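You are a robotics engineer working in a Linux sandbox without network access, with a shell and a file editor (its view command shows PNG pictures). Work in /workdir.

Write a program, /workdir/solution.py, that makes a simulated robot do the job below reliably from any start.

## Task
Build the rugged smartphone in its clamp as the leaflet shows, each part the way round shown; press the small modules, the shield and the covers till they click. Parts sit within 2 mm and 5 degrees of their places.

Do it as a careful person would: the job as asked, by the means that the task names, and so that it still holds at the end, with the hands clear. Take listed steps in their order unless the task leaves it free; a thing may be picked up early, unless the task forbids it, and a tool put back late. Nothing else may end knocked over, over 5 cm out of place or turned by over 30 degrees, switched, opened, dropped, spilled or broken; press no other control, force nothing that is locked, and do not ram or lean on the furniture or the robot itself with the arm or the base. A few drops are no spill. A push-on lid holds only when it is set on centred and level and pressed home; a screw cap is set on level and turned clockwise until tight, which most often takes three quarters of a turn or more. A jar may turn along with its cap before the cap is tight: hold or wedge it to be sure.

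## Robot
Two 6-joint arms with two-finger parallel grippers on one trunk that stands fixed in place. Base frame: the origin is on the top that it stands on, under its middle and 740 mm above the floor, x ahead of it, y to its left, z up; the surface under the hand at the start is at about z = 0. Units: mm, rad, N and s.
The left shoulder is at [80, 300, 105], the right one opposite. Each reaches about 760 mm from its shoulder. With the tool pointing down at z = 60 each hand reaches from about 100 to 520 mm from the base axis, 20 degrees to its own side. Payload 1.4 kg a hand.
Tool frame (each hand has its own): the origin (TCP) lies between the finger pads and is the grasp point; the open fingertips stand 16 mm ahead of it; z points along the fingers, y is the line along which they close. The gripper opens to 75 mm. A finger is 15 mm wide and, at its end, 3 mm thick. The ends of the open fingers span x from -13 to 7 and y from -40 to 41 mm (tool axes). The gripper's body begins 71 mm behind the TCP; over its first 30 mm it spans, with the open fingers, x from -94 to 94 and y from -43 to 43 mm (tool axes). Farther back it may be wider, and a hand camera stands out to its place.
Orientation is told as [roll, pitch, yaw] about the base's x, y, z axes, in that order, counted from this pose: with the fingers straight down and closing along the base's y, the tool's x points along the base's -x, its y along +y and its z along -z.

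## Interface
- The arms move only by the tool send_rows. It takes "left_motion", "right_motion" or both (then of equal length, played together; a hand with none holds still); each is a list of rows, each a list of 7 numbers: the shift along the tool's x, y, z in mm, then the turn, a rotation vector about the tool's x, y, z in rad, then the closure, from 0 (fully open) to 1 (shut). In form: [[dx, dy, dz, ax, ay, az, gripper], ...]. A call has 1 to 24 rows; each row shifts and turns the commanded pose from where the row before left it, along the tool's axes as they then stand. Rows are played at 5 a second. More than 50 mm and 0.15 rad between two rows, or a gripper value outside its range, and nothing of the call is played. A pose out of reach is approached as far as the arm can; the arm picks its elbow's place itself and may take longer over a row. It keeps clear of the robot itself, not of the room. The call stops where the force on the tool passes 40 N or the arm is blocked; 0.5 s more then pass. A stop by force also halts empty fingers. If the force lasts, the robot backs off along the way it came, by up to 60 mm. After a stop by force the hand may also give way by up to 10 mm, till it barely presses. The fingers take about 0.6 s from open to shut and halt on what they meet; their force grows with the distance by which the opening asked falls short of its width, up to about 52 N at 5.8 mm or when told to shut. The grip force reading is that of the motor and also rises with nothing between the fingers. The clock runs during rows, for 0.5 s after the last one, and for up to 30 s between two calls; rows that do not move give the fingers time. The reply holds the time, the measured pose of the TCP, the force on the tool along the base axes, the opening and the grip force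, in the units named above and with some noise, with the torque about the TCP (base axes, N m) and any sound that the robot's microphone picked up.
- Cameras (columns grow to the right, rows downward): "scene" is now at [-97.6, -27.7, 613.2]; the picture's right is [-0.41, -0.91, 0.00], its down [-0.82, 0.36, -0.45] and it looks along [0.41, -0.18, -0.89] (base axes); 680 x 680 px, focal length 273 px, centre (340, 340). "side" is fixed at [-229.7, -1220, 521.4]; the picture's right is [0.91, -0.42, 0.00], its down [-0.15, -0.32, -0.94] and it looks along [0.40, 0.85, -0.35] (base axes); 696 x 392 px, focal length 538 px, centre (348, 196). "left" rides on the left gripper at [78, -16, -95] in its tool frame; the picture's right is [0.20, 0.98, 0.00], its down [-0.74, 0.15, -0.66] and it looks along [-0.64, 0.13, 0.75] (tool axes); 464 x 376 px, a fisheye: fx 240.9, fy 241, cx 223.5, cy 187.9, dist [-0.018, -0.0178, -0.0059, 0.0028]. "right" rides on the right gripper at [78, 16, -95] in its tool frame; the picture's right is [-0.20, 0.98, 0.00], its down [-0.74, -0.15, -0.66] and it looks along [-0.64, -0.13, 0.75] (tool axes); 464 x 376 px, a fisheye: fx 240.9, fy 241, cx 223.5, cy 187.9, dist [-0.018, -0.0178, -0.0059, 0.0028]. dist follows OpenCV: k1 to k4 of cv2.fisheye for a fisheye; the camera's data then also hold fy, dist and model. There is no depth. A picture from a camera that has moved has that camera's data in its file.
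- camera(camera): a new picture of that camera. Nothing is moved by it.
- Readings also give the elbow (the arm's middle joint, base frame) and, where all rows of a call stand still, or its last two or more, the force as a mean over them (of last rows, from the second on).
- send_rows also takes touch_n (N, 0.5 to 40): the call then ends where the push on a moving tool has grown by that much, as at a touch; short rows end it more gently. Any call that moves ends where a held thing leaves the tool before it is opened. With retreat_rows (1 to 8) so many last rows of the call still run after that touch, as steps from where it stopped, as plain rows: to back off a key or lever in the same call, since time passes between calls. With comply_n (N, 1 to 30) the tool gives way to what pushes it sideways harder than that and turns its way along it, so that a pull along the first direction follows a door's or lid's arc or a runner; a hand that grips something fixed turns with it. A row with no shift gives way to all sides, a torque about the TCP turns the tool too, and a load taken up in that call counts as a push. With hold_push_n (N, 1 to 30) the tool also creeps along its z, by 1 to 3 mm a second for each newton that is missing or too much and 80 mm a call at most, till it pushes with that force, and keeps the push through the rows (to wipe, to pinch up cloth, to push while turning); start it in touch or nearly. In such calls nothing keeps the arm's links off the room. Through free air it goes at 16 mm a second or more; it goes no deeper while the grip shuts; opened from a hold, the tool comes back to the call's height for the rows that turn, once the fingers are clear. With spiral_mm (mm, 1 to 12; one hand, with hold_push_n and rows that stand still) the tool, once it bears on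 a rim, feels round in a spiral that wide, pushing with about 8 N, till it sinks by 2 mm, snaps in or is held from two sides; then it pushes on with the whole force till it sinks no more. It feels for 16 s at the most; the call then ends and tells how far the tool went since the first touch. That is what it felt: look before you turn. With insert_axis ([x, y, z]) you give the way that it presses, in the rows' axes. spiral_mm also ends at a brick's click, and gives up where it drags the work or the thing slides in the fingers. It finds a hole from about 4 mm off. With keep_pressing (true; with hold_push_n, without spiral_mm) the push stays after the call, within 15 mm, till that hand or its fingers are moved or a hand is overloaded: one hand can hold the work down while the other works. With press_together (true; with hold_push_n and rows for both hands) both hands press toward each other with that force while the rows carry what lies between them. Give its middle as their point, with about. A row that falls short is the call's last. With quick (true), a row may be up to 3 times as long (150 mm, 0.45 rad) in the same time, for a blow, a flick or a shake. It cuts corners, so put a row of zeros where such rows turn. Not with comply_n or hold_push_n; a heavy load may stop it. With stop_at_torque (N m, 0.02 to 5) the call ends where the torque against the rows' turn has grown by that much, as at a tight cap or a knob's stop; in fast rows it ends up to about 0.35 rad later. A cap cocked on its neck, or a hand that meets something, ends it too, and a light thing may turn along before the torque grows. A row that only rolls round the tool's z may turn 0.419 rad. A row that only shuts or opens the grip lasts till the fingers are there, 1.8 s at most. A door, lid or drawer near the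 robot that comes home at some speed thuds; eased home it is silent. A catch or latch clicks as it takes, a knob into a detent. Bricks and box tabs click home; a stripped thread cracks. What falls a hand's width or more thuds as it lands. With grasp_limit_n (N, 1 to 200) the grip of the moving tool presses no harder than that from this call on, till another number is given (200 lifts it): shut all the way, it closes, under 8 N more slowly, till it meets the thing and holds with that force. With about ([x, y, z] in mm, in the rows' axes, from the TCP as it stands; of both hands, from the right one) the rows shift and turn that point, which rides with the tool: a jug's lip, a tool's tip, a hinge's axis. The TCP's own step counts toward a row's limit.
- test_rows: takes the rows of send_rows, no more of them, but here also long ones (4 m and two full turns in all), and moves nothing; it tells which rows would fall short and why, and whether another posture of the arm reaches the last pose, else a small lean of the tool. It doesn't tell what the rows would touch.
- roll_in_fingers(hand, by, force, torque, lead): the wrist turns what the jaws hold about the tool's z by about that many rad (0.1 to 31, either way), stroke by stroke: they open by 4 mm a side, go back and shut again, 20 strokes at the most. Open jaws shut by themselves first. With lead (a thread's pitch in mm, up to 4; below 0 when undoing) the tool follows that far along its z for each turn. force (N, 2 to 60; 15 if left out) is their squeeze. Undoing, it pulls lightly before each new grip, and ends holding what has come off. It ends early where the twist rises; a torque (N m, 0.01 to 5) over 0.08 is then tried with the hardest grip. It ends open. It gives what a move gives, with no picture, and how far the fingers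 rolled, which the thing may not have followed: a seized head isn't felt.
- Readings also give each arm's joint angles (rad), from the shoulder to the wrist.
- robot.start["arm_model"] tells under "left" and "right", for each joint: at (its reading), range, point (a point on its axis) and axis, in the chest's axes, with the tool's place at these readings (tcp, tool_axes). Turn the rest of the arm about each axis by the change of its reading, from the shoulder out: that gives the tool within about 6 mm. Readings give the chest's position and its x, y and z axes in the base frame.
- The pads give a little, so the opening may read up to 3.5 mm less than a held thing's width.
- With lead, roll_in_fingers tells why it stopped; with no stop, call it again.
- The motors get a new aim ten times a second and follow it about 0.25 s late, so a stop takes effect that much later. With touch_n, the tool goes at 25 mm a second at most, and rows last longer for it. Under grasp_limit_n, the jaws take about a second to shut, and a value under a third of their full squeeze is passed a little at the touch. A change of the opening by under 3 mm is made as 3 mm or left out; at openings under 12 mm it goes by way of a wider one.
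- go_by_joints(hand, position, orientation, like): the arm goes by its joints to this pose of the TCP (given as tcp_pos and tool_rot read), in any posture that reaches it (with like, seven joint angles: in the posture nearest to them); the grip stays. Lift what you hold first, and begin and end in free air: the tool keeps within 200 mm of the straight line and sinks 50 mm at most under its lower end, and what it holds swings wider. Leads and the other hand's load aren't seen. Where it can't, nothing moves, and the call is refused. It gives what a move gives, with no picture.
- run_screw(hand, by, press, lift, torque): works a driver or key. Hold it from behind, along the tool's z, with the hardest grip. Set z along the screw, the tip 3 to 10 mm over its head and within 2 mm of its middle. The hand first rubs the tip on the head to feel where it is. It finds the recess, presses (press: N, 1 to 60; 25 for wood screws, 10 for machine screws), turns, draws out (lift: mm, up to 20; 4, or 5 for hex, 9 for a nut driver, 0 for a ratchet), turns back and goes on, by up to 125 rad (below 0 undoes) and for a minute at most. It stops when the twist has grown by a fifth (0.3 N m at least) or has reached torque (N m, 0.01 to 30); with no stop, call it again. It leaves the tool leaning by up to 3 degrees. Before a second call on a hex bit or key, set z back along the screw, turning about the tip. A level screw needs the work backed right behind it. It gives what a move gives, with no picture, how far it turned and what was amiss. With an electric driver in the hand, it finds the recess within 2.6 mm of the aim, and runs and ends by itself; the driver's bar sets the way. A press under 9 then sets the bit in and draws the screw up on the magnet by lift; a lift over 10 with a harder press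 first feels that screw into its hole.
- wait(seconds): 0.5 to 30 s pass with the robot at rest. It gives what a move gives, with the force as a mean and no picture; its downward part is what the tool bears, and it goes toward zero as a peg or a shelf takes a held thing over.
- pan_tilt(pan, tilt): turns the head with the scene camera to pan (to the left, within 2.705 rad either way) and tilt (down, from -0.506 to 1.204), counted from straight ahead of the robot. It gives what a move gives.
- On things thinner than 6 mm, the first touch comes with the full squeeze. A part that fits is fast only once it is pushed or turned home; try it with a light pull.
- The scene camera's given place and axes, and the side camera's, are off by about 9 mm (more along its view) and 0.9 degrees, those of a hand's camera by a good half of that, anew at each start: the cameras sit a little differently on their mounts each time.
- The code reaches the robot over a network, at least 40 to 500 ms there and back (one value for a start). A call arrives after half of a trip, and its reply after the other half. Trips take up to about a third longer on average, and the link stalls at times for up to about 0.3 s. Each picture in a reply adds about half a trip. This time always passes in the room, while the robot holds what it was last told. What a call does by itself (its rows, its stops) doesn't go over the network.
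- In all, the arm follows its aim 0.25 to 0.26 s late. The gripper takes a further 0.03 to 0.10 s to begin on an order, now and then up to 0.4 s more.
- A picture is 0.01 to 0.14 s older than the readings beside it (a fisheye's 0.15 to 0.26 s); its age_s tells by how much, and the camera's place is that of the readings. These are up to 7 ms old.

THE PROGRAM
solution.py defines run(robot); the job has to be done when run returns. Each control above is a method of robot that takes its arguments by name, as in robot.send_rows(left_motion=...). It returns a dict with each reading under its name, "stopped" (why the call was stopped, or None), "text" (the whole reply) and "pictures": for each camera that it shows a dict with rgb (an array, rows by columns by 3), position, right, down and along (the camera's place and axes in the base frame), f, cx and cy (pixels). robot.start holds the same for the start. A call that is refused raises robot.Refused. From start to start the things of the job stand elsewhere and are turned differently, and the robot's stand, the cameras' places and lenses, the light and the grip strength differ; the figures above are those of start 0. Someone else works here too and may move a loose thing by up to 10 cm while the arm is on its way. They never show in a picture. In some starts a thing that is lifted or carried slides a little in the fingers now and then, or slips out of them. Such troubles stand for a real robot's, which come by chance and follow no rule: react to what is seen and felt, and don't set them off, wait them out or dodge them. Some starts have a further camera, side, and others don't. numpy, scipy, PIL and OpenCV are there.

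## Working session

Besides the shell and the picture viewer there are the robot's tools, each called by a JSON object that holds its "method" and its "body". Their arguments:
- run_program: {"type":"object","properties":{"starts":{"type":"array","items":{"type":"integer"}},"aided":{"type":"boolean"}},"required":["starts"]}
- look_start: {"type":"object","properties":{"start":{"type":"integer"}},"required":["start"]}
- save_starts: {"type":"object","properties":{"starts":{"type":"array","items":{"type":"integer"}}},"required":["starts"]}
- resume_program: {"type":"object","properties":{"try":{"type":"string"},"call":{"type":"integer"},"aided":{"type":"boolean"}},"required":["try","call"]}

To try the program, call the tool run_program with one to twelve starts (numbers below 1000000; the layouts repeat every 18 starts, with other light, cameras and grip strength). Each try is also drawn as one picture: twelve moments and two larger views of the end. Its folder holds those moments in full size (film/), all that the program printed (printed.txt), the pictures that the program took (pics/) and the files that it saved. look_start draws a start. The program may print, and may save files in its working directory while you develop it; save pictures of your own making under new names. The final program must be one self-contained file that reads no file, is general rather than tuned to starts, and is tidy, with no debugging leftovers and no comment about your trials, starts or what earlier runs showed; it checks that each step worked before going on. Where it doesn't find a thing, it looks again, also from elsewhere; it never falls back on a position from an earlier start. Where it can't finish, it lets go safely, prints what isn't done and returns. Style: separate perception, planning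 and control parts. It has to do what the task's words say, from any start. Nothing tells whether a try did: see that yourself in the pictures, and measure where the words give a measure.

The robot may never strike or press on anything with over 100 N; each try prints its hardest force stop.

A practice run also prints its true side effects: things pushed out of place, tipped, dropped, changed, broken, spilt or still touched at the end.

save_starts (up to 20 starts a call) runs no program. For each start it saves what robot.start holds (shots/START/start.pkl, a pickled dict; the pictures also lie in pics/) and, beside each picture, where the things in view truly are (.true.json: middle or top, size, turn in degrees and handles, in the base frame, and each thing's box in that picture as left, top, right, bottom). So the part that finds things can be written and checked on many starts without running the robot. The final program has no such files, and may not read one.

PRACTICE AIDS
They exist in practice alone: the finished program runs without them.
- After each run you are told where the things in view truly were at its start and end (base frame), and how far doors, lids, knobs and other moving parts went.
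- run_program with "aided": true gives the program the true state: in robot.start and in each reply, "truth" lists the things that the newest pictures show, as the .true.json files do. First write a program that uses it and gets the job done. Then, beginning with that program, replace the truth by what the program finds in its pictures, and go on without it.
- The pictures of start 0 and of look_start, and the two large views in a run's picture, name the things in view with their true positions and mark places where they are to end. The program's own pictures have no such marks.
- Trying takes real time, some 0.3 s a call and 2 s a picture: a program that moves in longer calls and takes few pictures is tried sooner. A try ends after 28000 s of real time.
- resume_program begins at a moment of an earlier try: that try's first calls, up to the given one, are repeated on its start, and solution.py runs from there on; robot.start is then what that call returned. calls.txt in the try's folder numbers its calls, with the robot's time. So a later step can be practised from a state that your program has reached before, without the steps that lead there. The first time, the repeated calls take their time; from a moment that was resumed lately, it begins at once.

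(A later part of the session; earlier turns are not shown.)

```bash
cd /workdir && cat src/c_vision.py
```

```text
# ======================================================================================
# Perception: cameras, ray casting of the shapes, and fitting a shape to a picture
# ======================================================================================


class Picture:
    """One picture with its lens model and the camera pose that came with it."""

    def __init__(self, data):
        self.rgb = np.asarray(data["rgb"], np.float32)
        self.focal = np.array([data["f"], data.get("fy", data["f"])])
        self.centre = np.array([data["cx"], data["cy"]])
        self.dist = np.asarray(data["dist"]) if data.get("model") == "fisheye" else None
        self.pose = pose(data["position"], orthonormal(np.stack([data["right"], data["down"], data["along"]], 1)))
        self.size = np.array(self.rgb.shape[1::-1])
        self.table_colour = TABLE.copy()

    def _stretch(self, angle):
        k, square = self.dist, angle * angle
        return 1 + square * (k[0] + square * (k[1] + square * (k[2] + square * k[3])))

    def project(self, points):
        """Pixels of points given in the camera's frame."""
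        if self.dist is None:
            return self.centre + self.focal * points[..., :2] / np.maximum(points[..., 2:], 1e-3)
        radius = np.hypot(points[..., :1], points[..., 1:2]) + 1e-9
        angle = np.minimum(np.arctan2(radius, points[..., 2:]), 1.4)
        return self.centre + self.focal * points[..., :2] * (angle * self._stretch(angle) / radius)

    def rays(self, pixels):
        """Unit directions of pixels in the camera's frame."""
        plane = (pixels - self.centre) / self.focal
        if self.dist is None:
            return unit(np.concatenate([plane, np.ones_like(plane[..., :1])], -1))
        radius = np.hypot(plane[..., :1], plane[..., 1:]) + 1e-9
        angle = radius
        for _ in range(6):
            angle = np.minimum(radius / self._stretch(angle), 1.4)
        return np.concatenate([plane * np.sin(angle) / radius, np.cos(angle)], -1)

    def inside(self, pixels, margin=1.0):
        result = np.all((pixels >= margin) & (pixels <= self.size - 1 - margin), -1)
        if self.dist is not None:
            result &= np.linalg.norm((pixels - self.centre) / self.focal, axis=-1) < 0.97 - margin / self.focal[0]
        return result

    def sample(self, pixels):
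        """Colours at a two-dimensional array of pixel positions."""
        return cv2.remap(self.rgb, pixels.astype(np.float32), None, cv2.INTER_CUBIC, borderMode=cv2.BORDER_REPLICATE)

    def paint(self, colours):
        """The colours that surfaces are expected to have under this picture's light."""
        return np.minimum(colours * (self.table_colour / TABLE), 255).astype(np.float32)


class Shape:
    """A rigid thing made of convex solids, each given as (corner points, colour, trust in its edges)."""

    def __init__(self, solids):
        planes, colours, edges, sides, trusts, self.spans, centres, radii = [], [], [], [], [], [], [], []
        for points, colour, trust in solids:
            hull, first = ConvexHull(points), len(planes)
            _, keep, face = np.unique(hull.equations.round(3) + 0.0, axis=0, return_index=True, return_inverse=True)
            face, decal = face.ravel(), np.ptp(points[:, 2]) < 0.25
            for plane in hull.equations[keep]:
                planes.append(plane)
                colours.append(np.array(colour, float) * (1.0 if decal else 0.68 + 0.32 * abs(plane[2])))
            for a, triangle in enumerate(hull.simplices if trust else ()):
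                for corner, b in enumerate(hull.neighbors[a]):
                    ends = points[np.delete(triangle, corner)]
                    if a < b and face[a] != face[b] and not (decal and ends[:, 2].min() < points[:, 2].max()):
                        edges.append(ends)
                        sides.append((first + face[a], first + face[b]))
                        trusts.append(trust)
            self.spans.append((first, len(planes)))
            centres.append(0.5 * (points.min(0) + points.max(0)))
            radii.append(np.linalg.norm(points - centres[-1], axis=1).max())
        self.planes, self.colours = np.array(planes), np.array(colours)
        self.edges, self.sides = np.array(edges).reshape(-1, 2, 3), np.array(sides, int).reshape(-1, 2)
        self.centres, self.radii, self.trust = np.array(centres), np.array(radii), np.array(trusts)
        self.corners = np.concatenate([solid[0] for solid in solids])

    def cast(self, placement, rays):
        """Index of the face that each ray from the camera meets first (or -1), and one over its distance."""
        eye = inverse(placement)[:3, 3]
        local = np.ascontiguousarray((rays @ placement[:3, :3]).T, np.float32)
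        height = self.planes[:, :3] @ eye + self.planes[:, 3]
        scaled = (-self.planes[:, :3] / np.where(np.abs(height) < 1e-6, 1e-6, height)[:, None]).astype(np.float32)
        distance = np.linalg.norm(self.centres - eye, axis=1)
        cone = np.where(distance > self.radii, np.sqrt(np.maximum(1 - (self.radii / distance) ** 2, 0)), -1)
        near = unit(self.centres - eye).astype(np.float32) @ local > cone[:, None] - 1e-5
        faces, nearness = np.full(len(rays), -1), np.zeros(len(rays), np.float32)
        for solid in np.flatnonzero(near.any(1)):
            first, last = self.spans[solid]
            front = height[first:last] > 0
            if not front.any():
                continue
            index = np.flatnonzero(near[solid])
            reach = scaled[first:last] @ local[:, index]
            entry = reach[front]
            closest = entry.min(0)
            hit = (closest > reach[~front].max(0)) & (closest > nearness[index])
            faces[index[hit]] = first + np.flatnonzero(front)[entry[:, hit].argmin(0)]
            nearness[index[hit]] = closest[hit]
        return faces, nearness


def cast(bodies, rays):
    """Face labels of rays through bodies [(shape, pose in the camera's frame)] and each label's colour.

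    Label 0 is the table, then follow the faces of the bodies in their order."""
    flat = rays.reshape(-1, 3)
    labels, nearest, colours = np.zeros(len(flat), int), np.zeros(len(flat), np.float32), [TABLE[None]]
    for shape, placement in bodies:
        faces, nearness = shape.cast(placement, flat)
        closer = nearness > nearest
        labels[closer], nearest[closer] = faces[closer] + sum(map(len, colours)), nearness[closer]
        colours.append(shape.colours)
    return labels.reshape(rays.shape[:-1]), np.concatenate(colours)


STEP = 0.5
PROFILE = (np.arange(20) - 9.5) * STEP
BLUR = np.exp(-0.5 * ((PROFILE[3:-3, None] - PROFILE) / 0.85) ** 2).astype(np.float32)
BLUR /= BLUR.sum(1, keepdims=True)
OPPONENT = np.array([[0.58, 0.58, 0.58], [1.0, -1.0, 0.0], [0.58, 0.58, -1.15]], np.float32)


class Edges:
    """Short colour profiles across the visible edges of a shape, as predicted and as found in a picture."""

    def __init__(self, picture, shape, placement, others, limit=600):
        self.picture = picture
        eye = inverse(placement)[:3, 3]
        facing = (shape.planes[:, :3] @ eye + shape.planes[:, 3] > 0)[shape.sides].any(1)
        ends, sides = shape.edges[facing], shape.sides[facing]
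        length = np.linalg.norm(np.diff(picture.project(moved(placement, ends)), axis=1)[:, 0], axis=1)
        counts = np.round(length / max(1.2, length.sum() / (1.6 * limit)) + 0.2).astype(int)
        edge = np.repeat(np.arange(len(ends)), counts)
        along = (np.arange(len(edge)) - np.repeat(np.cumsum(counts) - counts, counts) + 0.5) / counts[edge]
        direction = ends[edge, 1] - ends[edge, 0]
        points = ends[edge, 0] + along[:, None] * direction
        pixels = picture.project(moved(placement, points))
        tangents = unit(picture.project(moved(placement, points + 0.05 * unit(direction))) - pixels)
        normals = tangents[:, ::-1] * (1, -1)
        bodies = [(shape, placement)] + list(others)
        beside, _ = cast(bodies, picture.rays(pixels[:, None] + normals[:, None] * PROFILE[9:11, None]))
        seen = (beside[:, :, None] == sides[edge][:, None] + 1).any((1, 2)) & (beside[:, 0] != beside[:, 1])
        seen &= picture.inside(pixels, 4) & (beside <= len(shape.planes)).any(1)
        self.points, self.pixels, self.normals = points[seen], pixels[seen], normals[seen]
        self.trust = shape.trust[facing][edge][seen]
        self.spacing = float(np.mean(length[edge] / counts[edge])) if len(edge) else 1.0
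        self.labels, colours = cast(bodies, picture.rays(self._across(PROFILE)))
        self.nominal = picture.paint(colours)
        self.colours = self.nominal.copy()

    def _across(self, offsets):
        return self.pixels[:, None] + self.normals[:, None] * offsets[:, None]

    def observed(self, margin):
        """The picture's profiles, longer than the predicted ones by a margin of steps at each end."""
        places = self._across((np.arange(len(BLUR) + 2 * margin) - (len(BLUR) - 1) / 2 - margin) * STEP)
        tangents = self.normals[:, None, ::-1] * (1, -1) * min(0.4 * self.spacing, 1.5)
        return (self.picture.sample(places - tangents) + self.picture.sample(places + tangents)) / 2

    def predicted(self):
        return BLUR @ self.colours[self.labels]

    def adapt_colours(self):
        """Let each face take the colour that it has in the picture; faces that hardly show keep their own."""
        labels, count = self.labels.ravel(), len(self.colours)
        weight = np.bincount(labels, np.tile(BLUR.sum(0), len(self.labels)), count)[:, None]
        observed = self.observed(0)
        for _ in range(8):
            error = (BLUR.T @ (observed - self.predicted())).reshape(-1, 3)
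            pull = np.stack([np.bincount(labels, error[:, channel], count) for channel in range(3)], 1)
            self.colours += (1.3 * (pull + 0.5 * (self.nominal - self.colours)) / (weight + 1)).astype(np.float32)
            np.clip(self.colours, 0, 255, out=self.colours)

    def match(self, reach):
        """Shifts along the normals, how well each profile matches at each shift (up to 1), and its contrast."""
        margin = int(np.ceil(reach / STEP))
        window = np.hanning(len(BLUR) + 1)[1:-1, None].astype(np.float32) ** 0.5
        wanted = np.diff(self.predicted() @ OPPONENT.T, axis=1) * window
        found = np.diff(self.observed(margin) @ OPPONENT.T, axis=1)
        found = np.lib.stride_tricks.sliding_window_view(found, len(window), 1) * window[:, 0]
        contrast = np.sqrt((wanted ** 2).sum((1, 2)))
        energy = np.sqrt((found ** 2).sum((2, 3)) + 16 + 0.04 * contrast[:, None] ** 2)
        score = np.einsum("nkc,nsck->ns", wanted, found) / energy / (contrast[:, None] + 1e-3)
        return np.arange(-margin, margin + 1) * STEP, score, contrast

    def jacobian(self, placement):
        """How far each edge point moves along its normal for a twist of the shape in its own frame."""
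        gradient = np.stack([((self.picture.project(moved(placement, self.points + 0.01 * axis)) - self.pixels)
                              * self.normals).sum(1) / 0.01 for axis in np.eye(3)], 1)
        return np.concatenate([gradient, np.cross(self.points, gradient)], 1)


class Fit:
    """A shape's pose in the camera's frame, refined from a guess with the given spread (a twist's covariance).

    information and pull are the picture's own normal equations for a twist from the pose found; support is the
    share of the shape's visible edges that were found where they belong."""

    def __init__(self, picture, shape, guess, spread, others=(), reaches=(4, 2, 1.5), limit=600):
        prior = np.linalg.inv(np.diag(np.square(spread)) if np.ndim(spread) == 1 else spread)
        self.pose, self.support, self.count, self.edges = guess, 0.0, 0, None
        self.information, self.pull = np.zeros((6, 6)), np.zeros(6)
        for reach in reaches:
            edges = Edges(picture, shape, self.pose, others, limit)
            if len(edges.points) < 12:
                self.support = 0.0
                return
            if reach <= 2:
                edges.adapt_colours()
            step = self._solve(edges, reach, prior, to_twist(inverse(guess) @ self.pose))
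            self.pose, self.edges, self.count = self.pose @ from_twist(step), edges, len(edges.points)

    def _solve(self, edges, reach, prior, offset):
        shifts, score, contrast = edges.match(reach + 1)
        jacobian = edges.jacobian(self.pose)
        strength = edges.trust * contrast ** 2 / (contrast ** 2 + 12.0 ** 2)
        left, middle, right = score[:, :-2], score[:, 1:-1], score[:, 2:]
        peaks = (middle >= left) & (middle > right) & (middle > 0.3)
        places = shifts[1:-1] + STEP * np.where(peaks, 0.5 * (left - right) / np.minimum(left + right - 2 * middle, -1e-6), 0)
        quality = np.where(peaks, middle ** 4, 0)
        trust = strength * min(edges.spacing, 4.0) / 1.2 ** 2
        step = np.zeros(6)
        for width in np.r_[np.geomspace(max(0.7 * reach, 0.5), 0.5, 8), 0.5, 0.5]:
            share = quality * np.exp(-0.5 * ((places - (jacobian @ step)[:, None]) / width) ** 2)
            total = share.sum(1)
            target = (share * places).sum(1) / (total + 1e-9)
            belief = total / (total + 0.15)
            self.information = jacobian.T @ (jacobian * (trust * belief)[:, None])
            pull = jacobian.T @ (trust * belief * target)
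            step = np.linalg.solve(self.information + prior, pull - prior @ offset)
        self.pull = pull - self.information @ step
        self.support = float((strength * belief).sum() / (strength.sum() + 1e-9))
        return step


def log_colours(rgb):
    """Brightness and two colour differences, on a scale on which a change of the light only adds a constant."""
    return np.log(np.maximum(rgb, 0).astype(np.float32) + 12) @ (OPPONENT.T * np.float32([0.8, 1.5, 1.5]))


def detail(image, valid, width):
    """What is left of a picture once its slow changes are taken out; zero where it is not valid."""
    weight = valid.astype(np.float32)[..., None]
    slow = cv2.GaussianBlur(image * weight, (0, 0), width) / (cv2.GaussianBlur(weight, (0, 0), width)[..., None] + 1e-3)
    return (image - slow) * weight


def grid(half_width, half_depth, cell, height):
    x, y = np.meshgrid(*(np.arange(-round(half / cell), round(half / cell) + 1) * cell for half in (half_width, half_depth)))
    return np.stack([x, y, np.full_like(x, height)], -1)


def search(picture, shape, guess, radius, turns, cell, height, others=()):
    """Slide and turn a shape in its own plane, around a guess in the camera's frame.

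    Gives (likeness, pose) for each turn, the best first."""
    half = np.max([np.abs(shape.corners @ rotation((0, 0, turn)).T).max(0) for turn in turns], 0)[:2] + 3 * cell
    margin = int(np.ceil(radius / cell))
    points = moved(guess, grid(*(half + margin * cell), cell, height))
    pixels = picture.project(points)
    valid = picture.inside(pixels) & (cast(others, unit(points))[0] == 0)
    width = max(2.5, 0.12 * half.min() / cell + 1)
    image = detail(cv2.GaussianBlur(log_colours(picture.sample(pixels)), (0, 0), 0.6), valid, width)
    rays = unit(points[margin:points.shape[0] - margin, margin:points.shape[1] - margin])
    found = []
    for turn in turns:
        labels, colours = cast([(shape, guess @ flat_pose(0, 0, turn))], rays)
        model = cv2.GaussianBlur(log_colours(picture.paint(colours))[labels], (0, 0), 0.8)
        cover = cv2.dilate(np.float32(labels > 0), np.ones((5, 5)))
        model = detail(model, np.ones_like(cover), width) * cover[..., None]
        power = (model ** 2).sum(2)
        likeness = cv2.matchTemplate(image, model, cv2.TM_CCORR) / np.sqrt(
            (np.maximum(cv2.matchTemplate((image ** 2).sum(2), cover, cv2.TM_CCORR), 0) + 0.05 * power.sum())
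            * (np.maximum(cv2.matchTemplate(np.float32(valid), power, cv2.TM_CCORR), 0) + 0.1 * power.sum()) + 1e-9)
        row, column = np.unravel_index(likeness.argmax(), likeness.shape)
        found.append((float(likeness[row, column]), guess @ flat_pose((column - margin) * cell, (row - margin) * cell, turn)))
    return sorted(found, key=lambda item: -item[0])
```

```bash
cd /workdir && cat dev/lib.py dev/shapes.py dev/sfit.py dev/xlib.py dev/kin.py dev/e4.py
```

```text
import pickle,sys,os,time,glob
for f in sorted(glob.glob('/workdir/src/[a-y]_*.py')): exec(compile(open(f).read(),f,'exec'))
np.set_printoptions(precision=2,suppress=True,linewidth=200)
def render(pic,bodies,box,S=3,colours=None):
    x0,y0,x1,y1=box
    u,v=np.meshgrid(x0-0.5+(np.arange((x1-x0)*S)+0.5)/S,y0-0.5+(np.arange((y1-y0)*S)+0.5)/S)
    px=np.stack([u,v],-1); lab,col=cast(bodies,pic.rays(px))
    return lab,(pic.paint(col) if colours is None else colours),pic.sample(px)
def bbox(pic,shape,T,m=6):
    uv=pic.project(moved(T,shape.corners)); a=np.maximum(uv.min(0)-m,0).astype(int); b=np.minimum(uv.max(0)+m,pic.size).astype(int); return (*a,*b)
def overlay(pic,bodies,box,S=3,gain=1.3,flip=True):
    lab,col,real=render(pic,bodies,box,S)
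    e=(lab!=np.roll(lab,1,0))|(lab!=np.roll(lab,1,1)); o=np.clip(real*gain,0,255); o2=o.copy(); o2[e]=0.5*o2[e]+0.5*np.array([255,255,0])
    f=(lambda a:a[::-1,::-1,::-1].astype('u1')) if flip else (lambda a:a[...,::-1].astype('u1'))
    return f(o),f(o2),f(np.clip(col[lab]*gain,0,255))
def tile(ims,n,size=None):
    if size: ims=[cv2.resize(a,None,fx=min(size[0]/a.shape[1],size[1]/a.shape[0]),fy=min(size[0]/a.shape[1],size[1]/a.shape[0]),interpolation=cv2.INTER_AREA) for a in ims]
    H=max(a.shape[0] for a in ims);W=max(a.shape[1] for a in ims); r=(len(ims)+n-1)//n; o=np.zeros((r*H,n*W,3),'u1')
    for i,a in enumerate(ims): o[i//n*H:i//n*H+a.shape[0],i%n*W:i%n*W+a.shape[1]]=a
    return o
def save(im,n='z0'): cv2.imwrite(f'/workdir/dev/v/{n}.png',im)
POCK={'large black camera':(-68,23,16,16),'gold camera':(-68,3.5,13,13),'small teal camera':(-68,-12.5,10,10),'white earpiece':(-68,-27.5,12,9),
'loudspeaker':(56,20,36,24),'yellow card reader':(46,-5,16,16),'blue charging module':(70,-7,13,22),'silver buzzer':(47,-26,20,10),'red headphone jack':(69,-27,15,8)}
PH=dict(F=18,pw=246,pd=86,pz=6,jx=96.5,jd=54,jz=17.6,bw=165,bd=78.6,br=8,rz=21.8,rt=3.1,b0=13,cw=18,cd=42,cx=-43,cy=-3,tw=50,td=60,tx=3,ty=0,kw=6.6,kd=3.4,gw=5,gd=1.6,kz=0.3,cl=0.7,wt=1.2,wz=1.6)
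R_=rectangle
def phone(p,walls=1):
    globals().update({'_'+k:v for k,v in p.items()})
    S=[solid(R_(_pw,_pd),0,_pz,(150,150,152),0.15)]
    S+=[solid(R_(14,_jd,s*(_jx-7)),_pz,_jz,(42,88,158)) for s in (1,-1)]
    S+=[solid(R_(_bw-2*_rt,_bd-2*_rt,radius=_br-_rt),_b0,_F,(100,102,107),0)]
    S+=ring(R_(_bw,_bd,radius=_br),R_(_bw-2*_rt,_bd-2*_rt,radius=_br-_rt),_b0,_rz,(45,46,48),0.4)
    S+=[label(R_(_cw,_cd,_cx,_cy,1.5),_F+0.1,(152,92,50)),label(R_(_tw,_td,_tx,_ty,1.5),_F+0.1,(57,59,65))]
    S+=[solid(R_(5,16,107),_pz,22,(150,150,152),0),solid(R_(8,12,118),11,23,(40,40,40),0)]
    for i,(n,(x,y,w,d)) in enumerate(POCK.items()):
        x=x+p.get(f'x{i}',0);y=y+p.get(f'y{i}',0)
        S+=[label(R_(_kw,_kd,x,y),_F+_kz,(45,45,45)),label(R_(_gw,_gd,x,y),_F+_kz+.1,(190,165,90))]
        if walls>1: S+=ring(R_(w+2*_cl+2*_wt,d+2*_cl+2*_wt,x,y),R_(w+2*_cl,d+2*_cl,x,y),_F,_F+_wz,(92,94,99),1)
    return S
FI=dict(x0=0,z0=16,w0=2.0,o0=2.0,t0=1.8,z1=0,w1=6,o1=5,t1=4,z2=-52,w2=17,o2=17,t2=24,i0=0,i2=0.5,za=15,wa=2.5)
def fingers(p,gap,base=False):
    S=[]
    for s in (1,-1):
        def sec(z,w,o,t,i): return [(p['x0']+a*w,s*(gap/2+i),z) for a in (1,-1)]+[(p['x0']+a*o,s*(gap/2+t),z) for a in (1,-1)]
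        f=(p['z1']-p['z0'])/(p['z2']-p['z0'])
        a=sec(p['z0'],p['w0'],p['o0'],p['t0'],p['i0']); b=sec(p['z1'],p['w1'],p['o1'],p['t1'],p['i0']+f*(p['i2']-p['i0'])); c=sec(p['z2'],p['w2'],p['o2'],p['t2'],p['i2'])
        S+=[(np.array(a+b,float),(52,54,56),1),(np.array(b+c,float),(52,54,56),1)]
    return S
DBG=[]
def targets(ed,reach,width):
    shifts,score,contrast=ed.match(reach+1)
    strength=ed.trust*contrast**2/(contrast**2+12.**2)
    l,m,r=score[:,:-2],score[:,1:-1],score[:,2:]; pk=(m>=l)&(m>r)&(m>0.3)
    pl=shifts[1:-1]+STEP*np.where(pk,0.5*(l-r)/np.minimum(l+r-2*m,-1e-6),0)
    sh=np.where(pk,m**4,0)*np.exp(-0.5*(pl/width)**2); tot=sh.sum(1)
    return (sh*pl).sum(1)/(tot+1e-9),strength*tot/(tot+0.15)*min(ed.spacing,4)/1.44
def shape_fit(build,P,free,views,poses,spread,widths,limit=600,psig=3.0,P0=None,verbose=True):
    """views: (pic,group,arg,others); poses: {group:T_cam_obj}"""
    P=dict(P); P0=dict(P0 or P); G=list(poses); T0=dict(poses); poses=dict(poses); n=len(free)
    for width in widths:
        H=np.zeros((n+6*len(G),)*2); g=np.zeros(len(H)); cache={}; rs=[]
        for pic,grp,arg,others in views:
            if arg not in cache:
                sh=Shape(build(P,arg)); D=[]
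                for k in free:
                    q=dict(P); q[k]+=0.01; D.append((np.concatenate([s[0] for s in build(q,arg)])-sh.corners)/0.01)
                ix=np.linalg.norm(sh.edges[:,:,None]-sh.corners[None,None],axis=3).argmin(2)
                cache[arg]=(sh,np.array(D).reshape(n,len(sh.corners),3),ix)
            sh,D,ix=cache[arg]; T=poses[grp]
            ed=Edges(pic,sh,T,others,limit)
            if len(ed.points)<12: continue
            if width<=1.5: ed.adapt_colours()
            t,w=targets(ed,max(1.5,2*width),width); J=ed.jacobian(T)
            a=sh.edges[:,0]; d=sh.edges[:,1]-a; v=ed.points[:,None]-a; al=np.clip((v*d).sum(2)/(d*d).sum(1),0,1)
            e=np.linalg.norm(v-al[...,None]*d,axis=2).argmin(1); al=al[np.arange(len(e)),e][None,:,None]
            Jp=np.einsum('pnc,nc->np',D[:,ix[e,0]]*(1-al)+D[:,ix[e,1]]*al,J[:,:3])
            idx=np.r_[np.arange(n),n+6*G.index(grp)+np.arange(6)]; A=np.c_[Jp,J]
            H[np.ix_(idx,idx)]+=A.T@(A*w[:,None]); g[idx]+=A.T@(w*t); DBG.append((width,ed.points,t,w,J,e)); rs.append((np.sqrt((w*t*t).sum()/w.sum()),w.sum()))
        H[range(n),range(n)]+=1/psig**2; g[:n]-=np.array([P[k]-P0[k] for k in free])/psig**2
        for i,grp in enumerate(G):
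            s=slice(n+6*i,n+6*i+6); S=spread[grp] if isinstance(spread,dict) else spread
            W=np.linalg.inv(np.diag(np.square(S)) if np.ndim(S)==1 else S); H[s,s]+=W; g[s]-=W@to_twist(inverse(T0[grp])@poses[grp])
        x=np.linalg.solve(H,g)
        for i,k in enumerate(free): P[k]+=x[i]
        for i,grp in enumerate(G): poses[grp]=poses[grp]@from_twist(x[n+6*i:n+6*i+6])
    sd=np.sqrt(np.diag(np.linalg.inv(H)))
    if verbose: print('rms %.3f'%np.mean(rs,0)[0],' '.join(f'{k}={P[k]:.2f}({sd[i]:.2f})' for i,k in enumerate(free)))
    return P,poses
def tool_pose(last,h): 
    r=last[h+'_tool_rot']; return pose(last[h+'_tcp_pos'],rotation([0,0,r[2]])@rotation([0,r[1],0])@rotation([r[0],0,0])@DOWN)
def table_colour(pic):
    a=pic.rgb[::4,::4].reshape(-1,3); r=(a+1)/(a[:,1:2]+1); m=(r[:,0]<0.92)&(r[:,0]>0.6)&(r[:,2]>1.04)&(r[:,2]<1.45)&(a[:,1]>60)
    return np.median(a[m],0) if m.sum()>50 else TABLE.copy()
def mkpic(d):
    p=Picture(d); p.table_colour=table_colour(p); return p
import numpy as np, cv2, pickle, os, time
from scipy.spatial.transform import Rotation as Rot
R0=np.diag([-1.,1.,-1.])
def rpy2R(r): return Rot.from_euler('xyz',r).as_matrix()@R0
def R2rpy(R): return Rot.from_matrix(R@R0).as_euler('xyz')
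def rv(R): return Rot.from_matrix(R).as_rotvec()
def ex(v): return Rot.from_rotvec(v).as_matrix()
def Rz(a): return ex([0,0,a])
LOG=[]
class X:
    def __init__(s,robot):
        s.r=robot; s.last=robot.start; s.g={'left':0.,'right':0.}
        s.cmd={h:s.pose(h) for h in ('left','right')}
        s.pics=[]
    def pose(s,h): return np.array(s.last[h+'_tcp_pos']),rpy2R(s.last[h+'_tool_rot'])
    def rows(s,p0,R0_,p1,R1,g,step=40,ast=0.12):
        w=rv(R0_.T@R1); n=int(max(1,np.ceil(np.linalg.norm(p1-p0)/step),np.ceil(np.linalg.norm(w)/ast)))
        out=[];R=R0_
        for i in range(n):
            out.append(list(map(float,R.T@(p1-p0)/n))+list(map(float,w/n))+[float(g)]); R=R@ex(w/n)
        return out
    def send(s,h,rows,**k):
        for i in range(0,len(rows),24):
            s.last=s.r.send_rows(**{h+'_motion':rows[i:i+24]},**k)
            LOG.append((h,rows[i:i+24],k,{a:b for a,b in s.last.items() if a!='pictures'}))
            if s.last['stopped']: print('STOPPED',s.last['stopped']); break
        return s.last
    def goto(s,h,p,R,g=None,step=40,**k):
        if g is not None: s.g[h]=g
        p0,R0_=s.cmd[h]; p=np.array(p,float)
        s.send(h,s.rows(p0,R0_,p,R,s.g[h],step),**k); s.cmd[h]=(p,R)
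        s.show(h)
    def show(s,h):
        L=s.last; q,Rm=s.pose(h); p,R=s.cmd[h]
        print(h,'t',L['t'],'cmd',p.round(1),'err',(q-p).round(1),'rerr',np.degrees(rv(Rm@R.T)).round(1),'F',L[h+'_contact_force'],'gap',L[h+'_finger_gap'],L[h+'_grip_force'],list(L.get('pictures',{})))
    def cam(s,c,tag=''):
        r=s.r.camera(camera=c); s.pics.append((tag,c,r,{a:b for a,b in s.last.items() if a!='pictures'})); return r
    def dump(s):
        pickle.dump((s.pics,LOG),open('dump.pkl','wb'))
class Kin:
    def __init__(s,start,h):
        m=start['arm_model'][h]; idx=[0,1,3,4,5,6]
        c=np.array(start['chest position'])
        s.at=np.array(m['at'])[idx]; s.rng=np.array(m['range'])[idx]
        s.pt=np.array(m['point'])[idx]+c; s.ax=np.array(m['axis'])[idx]; s.ax/=np.linalg.norm(s.ax,axis=1)[:,None]
        s.p=np.array(m['tcp'])+c; s.R=Rot.from_matrix(np.array(m['tool_axes']).T).as_matrix()
    def fk(s,q):
        R=np.eye(3);t=np.zeros(3);A=[];P=[]
        for i in range(6):
            A.append(R@s.ax[i]);P.append(R@s.pt[i]+t)
            E=cv2.Rodrigues(s.ax[i]*(q[i]-s.at[i]))[0]
            t=t+R@(s.pt[i]-E@s.pt[i]);R=R@E
        p=R@s.p+t;A=np.array(A);P=np.array(P)
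        return p,R@s.R,np.vstack([np.cross(A,p-P).T,A.T]),P
    def ik(s,p,R,q=None):
        if q is None:
            q=s.at.copy(); az=np.arctan2(p[1]-s.pt[0,1],p[0]-s.pt[0,0]); q[0]=az*s.ax[0,2]
            _,Rc,_,_=s.fk(q); w=rv(R@Rc.T); q[5]+=w[2]*np.sign(s.ax[5,2])
            q[3]=1.0
        for it in range(60):
            pc,Rc,J,_=s.fk(q); e=np.r_[p-pc,200*cv2.Rodrigues(R@Rc.T)[0].ravel()]
            if np.abs(e).max()<0.01: return q
            J=J.copy();J[3:]*=200
            d=np.linalg.solve(J.T@J+np.eye(6)*4,J.T@e); q=q+d*min(1,0.4/np.abs(d).max())
        return None
    def margin(s,q): return -9 if q is None else min((q-s.rng[:,0]).min(),(s.rng[:,1]-q).min())
def top_view(pic,T,xs,ys,z):
    X,Y=np.meshgrid(xs,ys); px=pic.project(moved(inverse(T),np.stack([X,Y,X*0+z],-1)))
    return pic.sample(px),pic.inside(px)
def find_phone(pic):
    xs=np.arange(100,600,2.5); ys=np.arange(-450,450,2.5); im,ok=top_view(pic,pic.pose,xs,ys,17)
    pic.table_colour=np.median(im[ok],0); sh=Shape(phone(PH,0)); best=(-1,)
    g=np.arange(-130,131,2.5); X,Y=np.meshgrid(g,g); rays=unit(np.stack([X,Y,X*0-3000],-1))
    for yaw in np.arange(-110,-70,4)*DEG:
        lab,col=cast([(sh,flat_pose(0,0,yaw,-3017))],rays); t=cv2.GaussianBlur(pic.paint(col)[lab],(0,0),0.8)[:,25:-25]
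        r=cv2.matchTemplate(im,t,cv2.TM_CCOEFF_NORMED); v,u=np.unravel_index(r.argmax(),r.shape)
        if r.max()>best[0]: best=(r.max(),flat_pose(xs[u+52-25],ys[v+52],yaw))
    return best
def run(robot):
    x=X(robot); rng=np.random.default_rng(0)
    sc,P=find_phone(Picture(robot.start['pictures']['scene'])); c=P[:3,3]; print(sc,c)
    x.show=lambda h:None
    for h,sg in (('right',-1),('left',1)):
        k=Kin(robot.start,h)
        def go(p,R,**kw):
            p0,Ra=x.cmd[h]; w=rv(Ra.T@R)
            for f in (1,.25,.5,.75):
                if k.margin(k.ik(p0+(np.array(p)-p0)*f,Ra@ex(w*f)))<0.04: return False
            x.goto(h,p,R,**kw); return True
        go([330,sg*290,100],rpy2R([0,0,0]))
        for g in (0,0.33,0.6,0.75,0.87,1,0):
            x.g[h]=g; x.send(h,[[0]*6+[g]]); x.send(h,[[0]*6+[g]]); x.cam(h,'finger')
        n=0
        while n<26:
            far=n>=14
            tgt=c+[rng.uniform(-200,40),sg*rng.uniform(-50,260),0] if far else c+[rng.uniform(-40,40),rng.uniform(-70,70),0]
            tgt[2]=rng.uniform(50,130) if far else rng.uniform(52,75)
            if np.hypot(*tgt[:2])<190 or np.hypot(tgt[0]-60,tgt[1]-sg*300)<170: continue
            yaw=np.arctan2(*(c-tgt)[1::-1])+rng.uniform(-.4,.4) if far else rng.uniform(-2.3,2.3)
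            R=Rz(yaw)@rpy2R([rng.uniform(-.15,.15),rng.uniform(-.45,.2),0])
            cam=tgt+R@[100,0,-95]
            if cam[0]>c[0]+110 or np.hypot(*cam[:2])<140: continue
            if go(tgt,R): x.send(h,[[0]*7]); x.cam(h,'phone'); n+=1
        go([300,sg*250,110],rpy2R([0,0,sg*-0.3])); go([330,sg*290,110],rpy2R([0,0,0]))
    pickle.dump((P,robot.start),open('start.pkl','wb'))
    x.dump()
```

```bash
cd /workdir && cat dev/ba.py dev/t2.py dev/t.py; ls start0/pics shots/0 shots/0/pics; cat shots/0/pics/*scene.true.json | head -40
```

```text
exec(open('dev/cam0.py').read())
from scipy.optimize import least_squares
from scipy.spatial.transform import Rotation as Rot
from scipy import ndimage as ndi
V=[]
for run in ('004_start1','005_start1'):
    p,L=pickle.load(open(f'runs/{run}/dump.pkl','rb'))
    for tag,h,r,last in p:
        if tag!='leaf': V.append((h,r['pictures'][h],last))
def blobs(c):
    a=c['rgb'].astype('f'); y=np.minimum(a[...,0],a[...,1]*1.15)-a[...,2]
    y=cv2.GaussianBlur(y,(0,0),0.7); y=y-cv2.medianBlur(np.clip(y+128,0,255).astype('u1'),13)+128.
    lab,n=ndi.label(y>14); out=[]
    for i,s in enumerate(ndi.find_objects(lab)):
        m=lab==i+1
        if 4<=m.sum()<90:
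            m=ndi.binary_dilation(m); w=np.clip(y-4,0,None)*m; cy,cx=ndi.center_of_mass(w); out.append((cx,cy))
    return np.array(out)
if __name__=='__main__':
    h,c,_=V[3]; R=camR(c); uv=blobs(c); d=ray_c(uv,c)@R.T; P=c['position']+d*((15-c['position'][2])/d[:,2])[:,None]
    print(np.c_[-P[:,1],P[:,0]-285].round(1))
    M=np.array([[-78,15.2],[-78.4,-5.8],[-78.8,-23.1],[-79.2,-39.3],[55.5,8.5],[43.9,-17.6],[69.4,-20.2],[44.9,-39.9],[67.9,-41.3]])
    M-=M.mean(0); a=0.04; M=M@np.array([[np.cos(a),np.sin(a)],[-np.sin(a),np.cos(a)]]); M=np.c_[M,np.zeros(9)]
    W=Rot.from_euler('z',-np.pi/2).as_matrix(); obs=[]
    for i,(h,c,last) in enumerate(V):
        R=W.T@camR(c); p=W.T@(c['position']-[275,10,15]); uv=blobs(c)
        if len(uv)<6: continue
        d=ray_c(uv,c)@R.T; P=(p+d*(-p[2]/d[:,2])[:,None])[:,:2]
        best=(0,)
        for a in np.arange(-.1,.1,.02):
          for sc in (0.92,0.96,1,1.04,1.08):
            Q=sc*M[:,:2]@np.array([[np.cos(a),np.sin(a)],[-np.sin(a),np.cos(a)]])
            for t in (P[:,None]-Q[None]).reshape(-1,2):
                if np.abs(t).max()>30: continue
                D=np.linalg.norm(Q[:,None]+t-P[None],axis=2); s=np.exp(-D.min(1)**2/18).sum()
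                if s>best[0]: best=(s,D)
        if best[0]<6: continue
        D=best[1]; m=np.where(D.min(1)<5)[0]; u=uv[D.argmin(1)[m]]
        if len(m)<8 or np.linalg.norm(p)>260: continue
        obs.append((i,m,u,R,p))
    print(len(obs))
    def unpack(x): return np.c_[x[:18].reshape(9,2),np.zeros(9)],x[18:].reshape(-1,6)
    def res(x):
        Q,C=unpack(x); r=[(Q-M).ravel()*0.01]
        for (i,m,u,R,p),e in zip(obs,C):
            Rc=Rot.from_rotvec(e[:3]).as_matrix()@R
            r.append((proj_c((Q[m]-p-e[3:])@Rc,V[i][1])-u).ravel()); r.append(e*[1,1,1,.005,.005,.005])
        return np.concatenate(r)
    s=least_squares(res,np.r_[M[:,:2].ravel(),np.zeros(6*len(obs))],loss='soft_l1',f_scale=0.3,x_scale='jac')
    Q,C=unpack(s.x); print(Q.round(2)); out=[]
    for (i,m,u,R,p),e in zip(obs,C):
        Rc=Rot.from_rotvec(e[:3]).as_matrix()@R; r=proj_c((Q[m]-p-e[3:])@Rc,V[i][1])-u
        print(i,V[i][0],len(m),r.std().round(2),p.round(0),np.degrees(e[:3]).round(1),e[3:].round(1)); out.append((V[i],Rc,p+e[3:]))
    pickle.dump((Q,out),open('dev/ba.pkl','wb'))
exec(open('dev/lib.py').read());exec(open('dev/shapes.py').read());exec(open('dev/sfit.py').read())
out=pickle.load(open('dev/ph.pkl','rb')); P,_,_=pickle.load(open('dev/ph2.pkl','rb'))
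P.update({f'{a}{i}':0 for a in 'xy' for i in range(9)}); sh=Shape(phone(P,1)); res=[]
for s,h,pic,l,T,sup,cnt,oth,_ in out:
    f=Fit(pic,sh,T,[8,8,10,.05,.05,.05],oth,(3,2,1.5,1.5),900)
    if f.support>0.5 and f.count>200: res.append((s,h,pic.pose,l,f.pose,f.information,f.support))
print(len(res),np.percentile([r[-1] for r in res],[10,50,90])); pickle.dump(res,open('dev/ph3.pkl','wb'))
exec(open('dev/lib.py').read());exec(open('dev/shapes.py').read());exec(open('dev/sfit.py').read())
out=pickle.load(open('dev/ph.pkl','rb')); FP,fposes=pickle.load(open('dev/fing2.pkl','rb')); fs=Shape(fingers(FP,75))
good=[o for o in out if o[5]>0.47 and np.linalg.norm(o[4][:3,3])<260 and o[6]>300]; print(len(good))
views=[(o[2],i,0,[(fs,fposes[o[:2]])]) for i,o in enumerate(good)]; poses={i:o[4]@flat_pose(0,0,0,1) for i,o in enumerate(good)}
P=dict(PH,**{f'{a}{i}':0 for a in 'xy' for i in range(9)})
free=[k for k in P if k not in ('F','x0','y0','x6','y6','cl','wt','wz')]
P,poses=shape_fit(lambda p,a:phone(p,0),P,free,views,poses,[5,5,5,.05,.05,.05],[2,1.5,1,.7,.5,.5,.5],limit=900)
sh=Shape(phone(P,0)); D=DBG[-len(views):]; e=np.concatenate([d[5] for d in D]); t=np.concatenate([d[2] for d in D]); w=np.concatenate([d[3] for d in D]); J=np.concatenate([d[4] for d in D])
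for k in np.argsort(-np.bincount(e,w))[:34]:
    m=e==k; print(sh.edges[k].ravel().round(1).tolist(),'w %d n %d rms %.2f'%(w[m].sum(),m.sum(),np.sqrt((w*t*t)[m].sum()/w[m].sum())),np.linalg.solve(J[m,:3].T@(J[m,:3]*w[m,None])+5*np.eye(3),J[m,:3].T@(w*t)[m]))
P,poses=shape_fit(lambda p,a:phone(p,2),P,['cl','wt','wz'],views[::3],{i:poses[i] for i in list(poses)[::3]},[.1,.1,.1,.001,.001,.001],[.5,.4,.4,.4],limit=3000)
pickle.dump((P,0,0),open('dev/ph2.pkl','wb'))
shots/0:
pics
start.pkl

shots/0/pics:
000_left.json
000_left.png
000_left.true.json
000_right.json
000_right.png
000_right.true.json
000_scene.json
000_scene.png
000_scene.true.json
000_side.json
000_side.png
000_side.true.json

start0/pics:
000_left.json
000_left.png
000_right.json
000_right.png
000_scene.json
000_scene.png
000_side.json
000_side.png
{"time_s": 0.0, "things": [{"name": "green main board", "centre": [193.0, 18.0, 4.0], "size": [24.0, 62.0, 7.0], "yaw": 5.0, "tilt": 0, "foot_top_z": [0.0, 7.0], "box": [257, 360, 283, 380]}, {"name": "silver battery", "centre": [109.0, 69.0, 5.0], "size": [54.0, 64.0, 9.0], "yaw": 41.0, "tilt": 0, "foot_top_z": [0.0, 9.0], "box": [242, 393, 277, 429]}, {"name": "large black camera", "centre": [351.0, -106.0, 4.0], "size": [16.0, 16.0, 9.0], "yaw": -136.0, "tilt": 0, "foot_top_z": [0.0, 9.0], "box": [289, 299, 297, 307]}, {"name": "gold camera", "centre": [322.0, 42.0, 4.0], "size": [13.0, 13.0, 9.0], "yaw": 40.0, "tilt": 0, "foot_top_z": [0.0, 9.0], "box": [240, 328, 248, 335]}, {"name": "white earpiece", "centre": [374.0, -7.0, 4.0], "size": [12.0, 9.0, 7.0], "yaw": -77.0, "tilt": 0, "foot_top_z": [0.0, 7.0]}, {"name": "loudspeaker", "centre": [355.0, -204.0, 4.0], "size": [36.0, 24.0, 8.0], "yaw": -64.0, "tilt": 0, "foot_top_z": [0.0, 8.0], "box": [318, 283, 332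, 296]}, {"name": "blue charging module", "centre": [355.0, -276.0, 4.0], "size": [13.0, 22.0, 7.0], "yaw": -103.0, "tilt": 0, "foot_top_z": [0.0, 7.0], "box": [344, 278, 350, 285]}, {"name": "yellow card reader", "centre": [244.0, -436.0, 3.0], "size": [16.0, 16.0, 7.0], "yaw": -24.0, "tilt": 0, "foot_top_z": [0.0, 7.0]}, {"name": "silver buzzer", "centre": [186.0, -473.0, 3.0], "size": [20.0, 10.0, 7.0], "yaw": 51.0, "tilt": 0, "foot_top_z": [0.0, 7.0], "box": [434, 298, 442, 303]}, {"name": "black camera cover", "centre": [378.0, -391.0, 7.0], "size": [56.0, 78.0, 14.0], "yaw": 180.0, "tilt": 0, "foot_top_z": [0.0, 14.0], "box": [363, 251, 394, 274]}, {"name": "grey speaker cover", "centre": [278.0, -334.0, 7.0], "size": [50.0, 78.0, 14.0], "yaw": -164.0, "tilt": 0, "foot_top_z": [0.0, 14.0], "box": [362, 280, 393, 306]}, {"name": "orange battery door", "centre": [174.0, -348.0, 7.0], "size": [58.0, 78.0, 14.0], "yaw": 157.0, "tilt": 0, "foot_top_z": [0.0, 14.0], "box": [386, 310, 398, 330]}, {"name": "copper shield", "centre": [172.0, 164.0, 3.0], "size": [21.0, 35.0, 6.0], "yaw": 75.0, "tilt": 0, "foot_top_z": [0.0, 6.0], "box": [206, 396, 217, 413]}, {"name": "leaflet", "centre": [511.0, -123.0, 133.0], "size": [420.0, 193.0, 265.0], "yaw": -91.0, "tilt": 0, "foot_top_z": [0.0, 265.0], "box": [151, 145, 356, 310]}]}
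```

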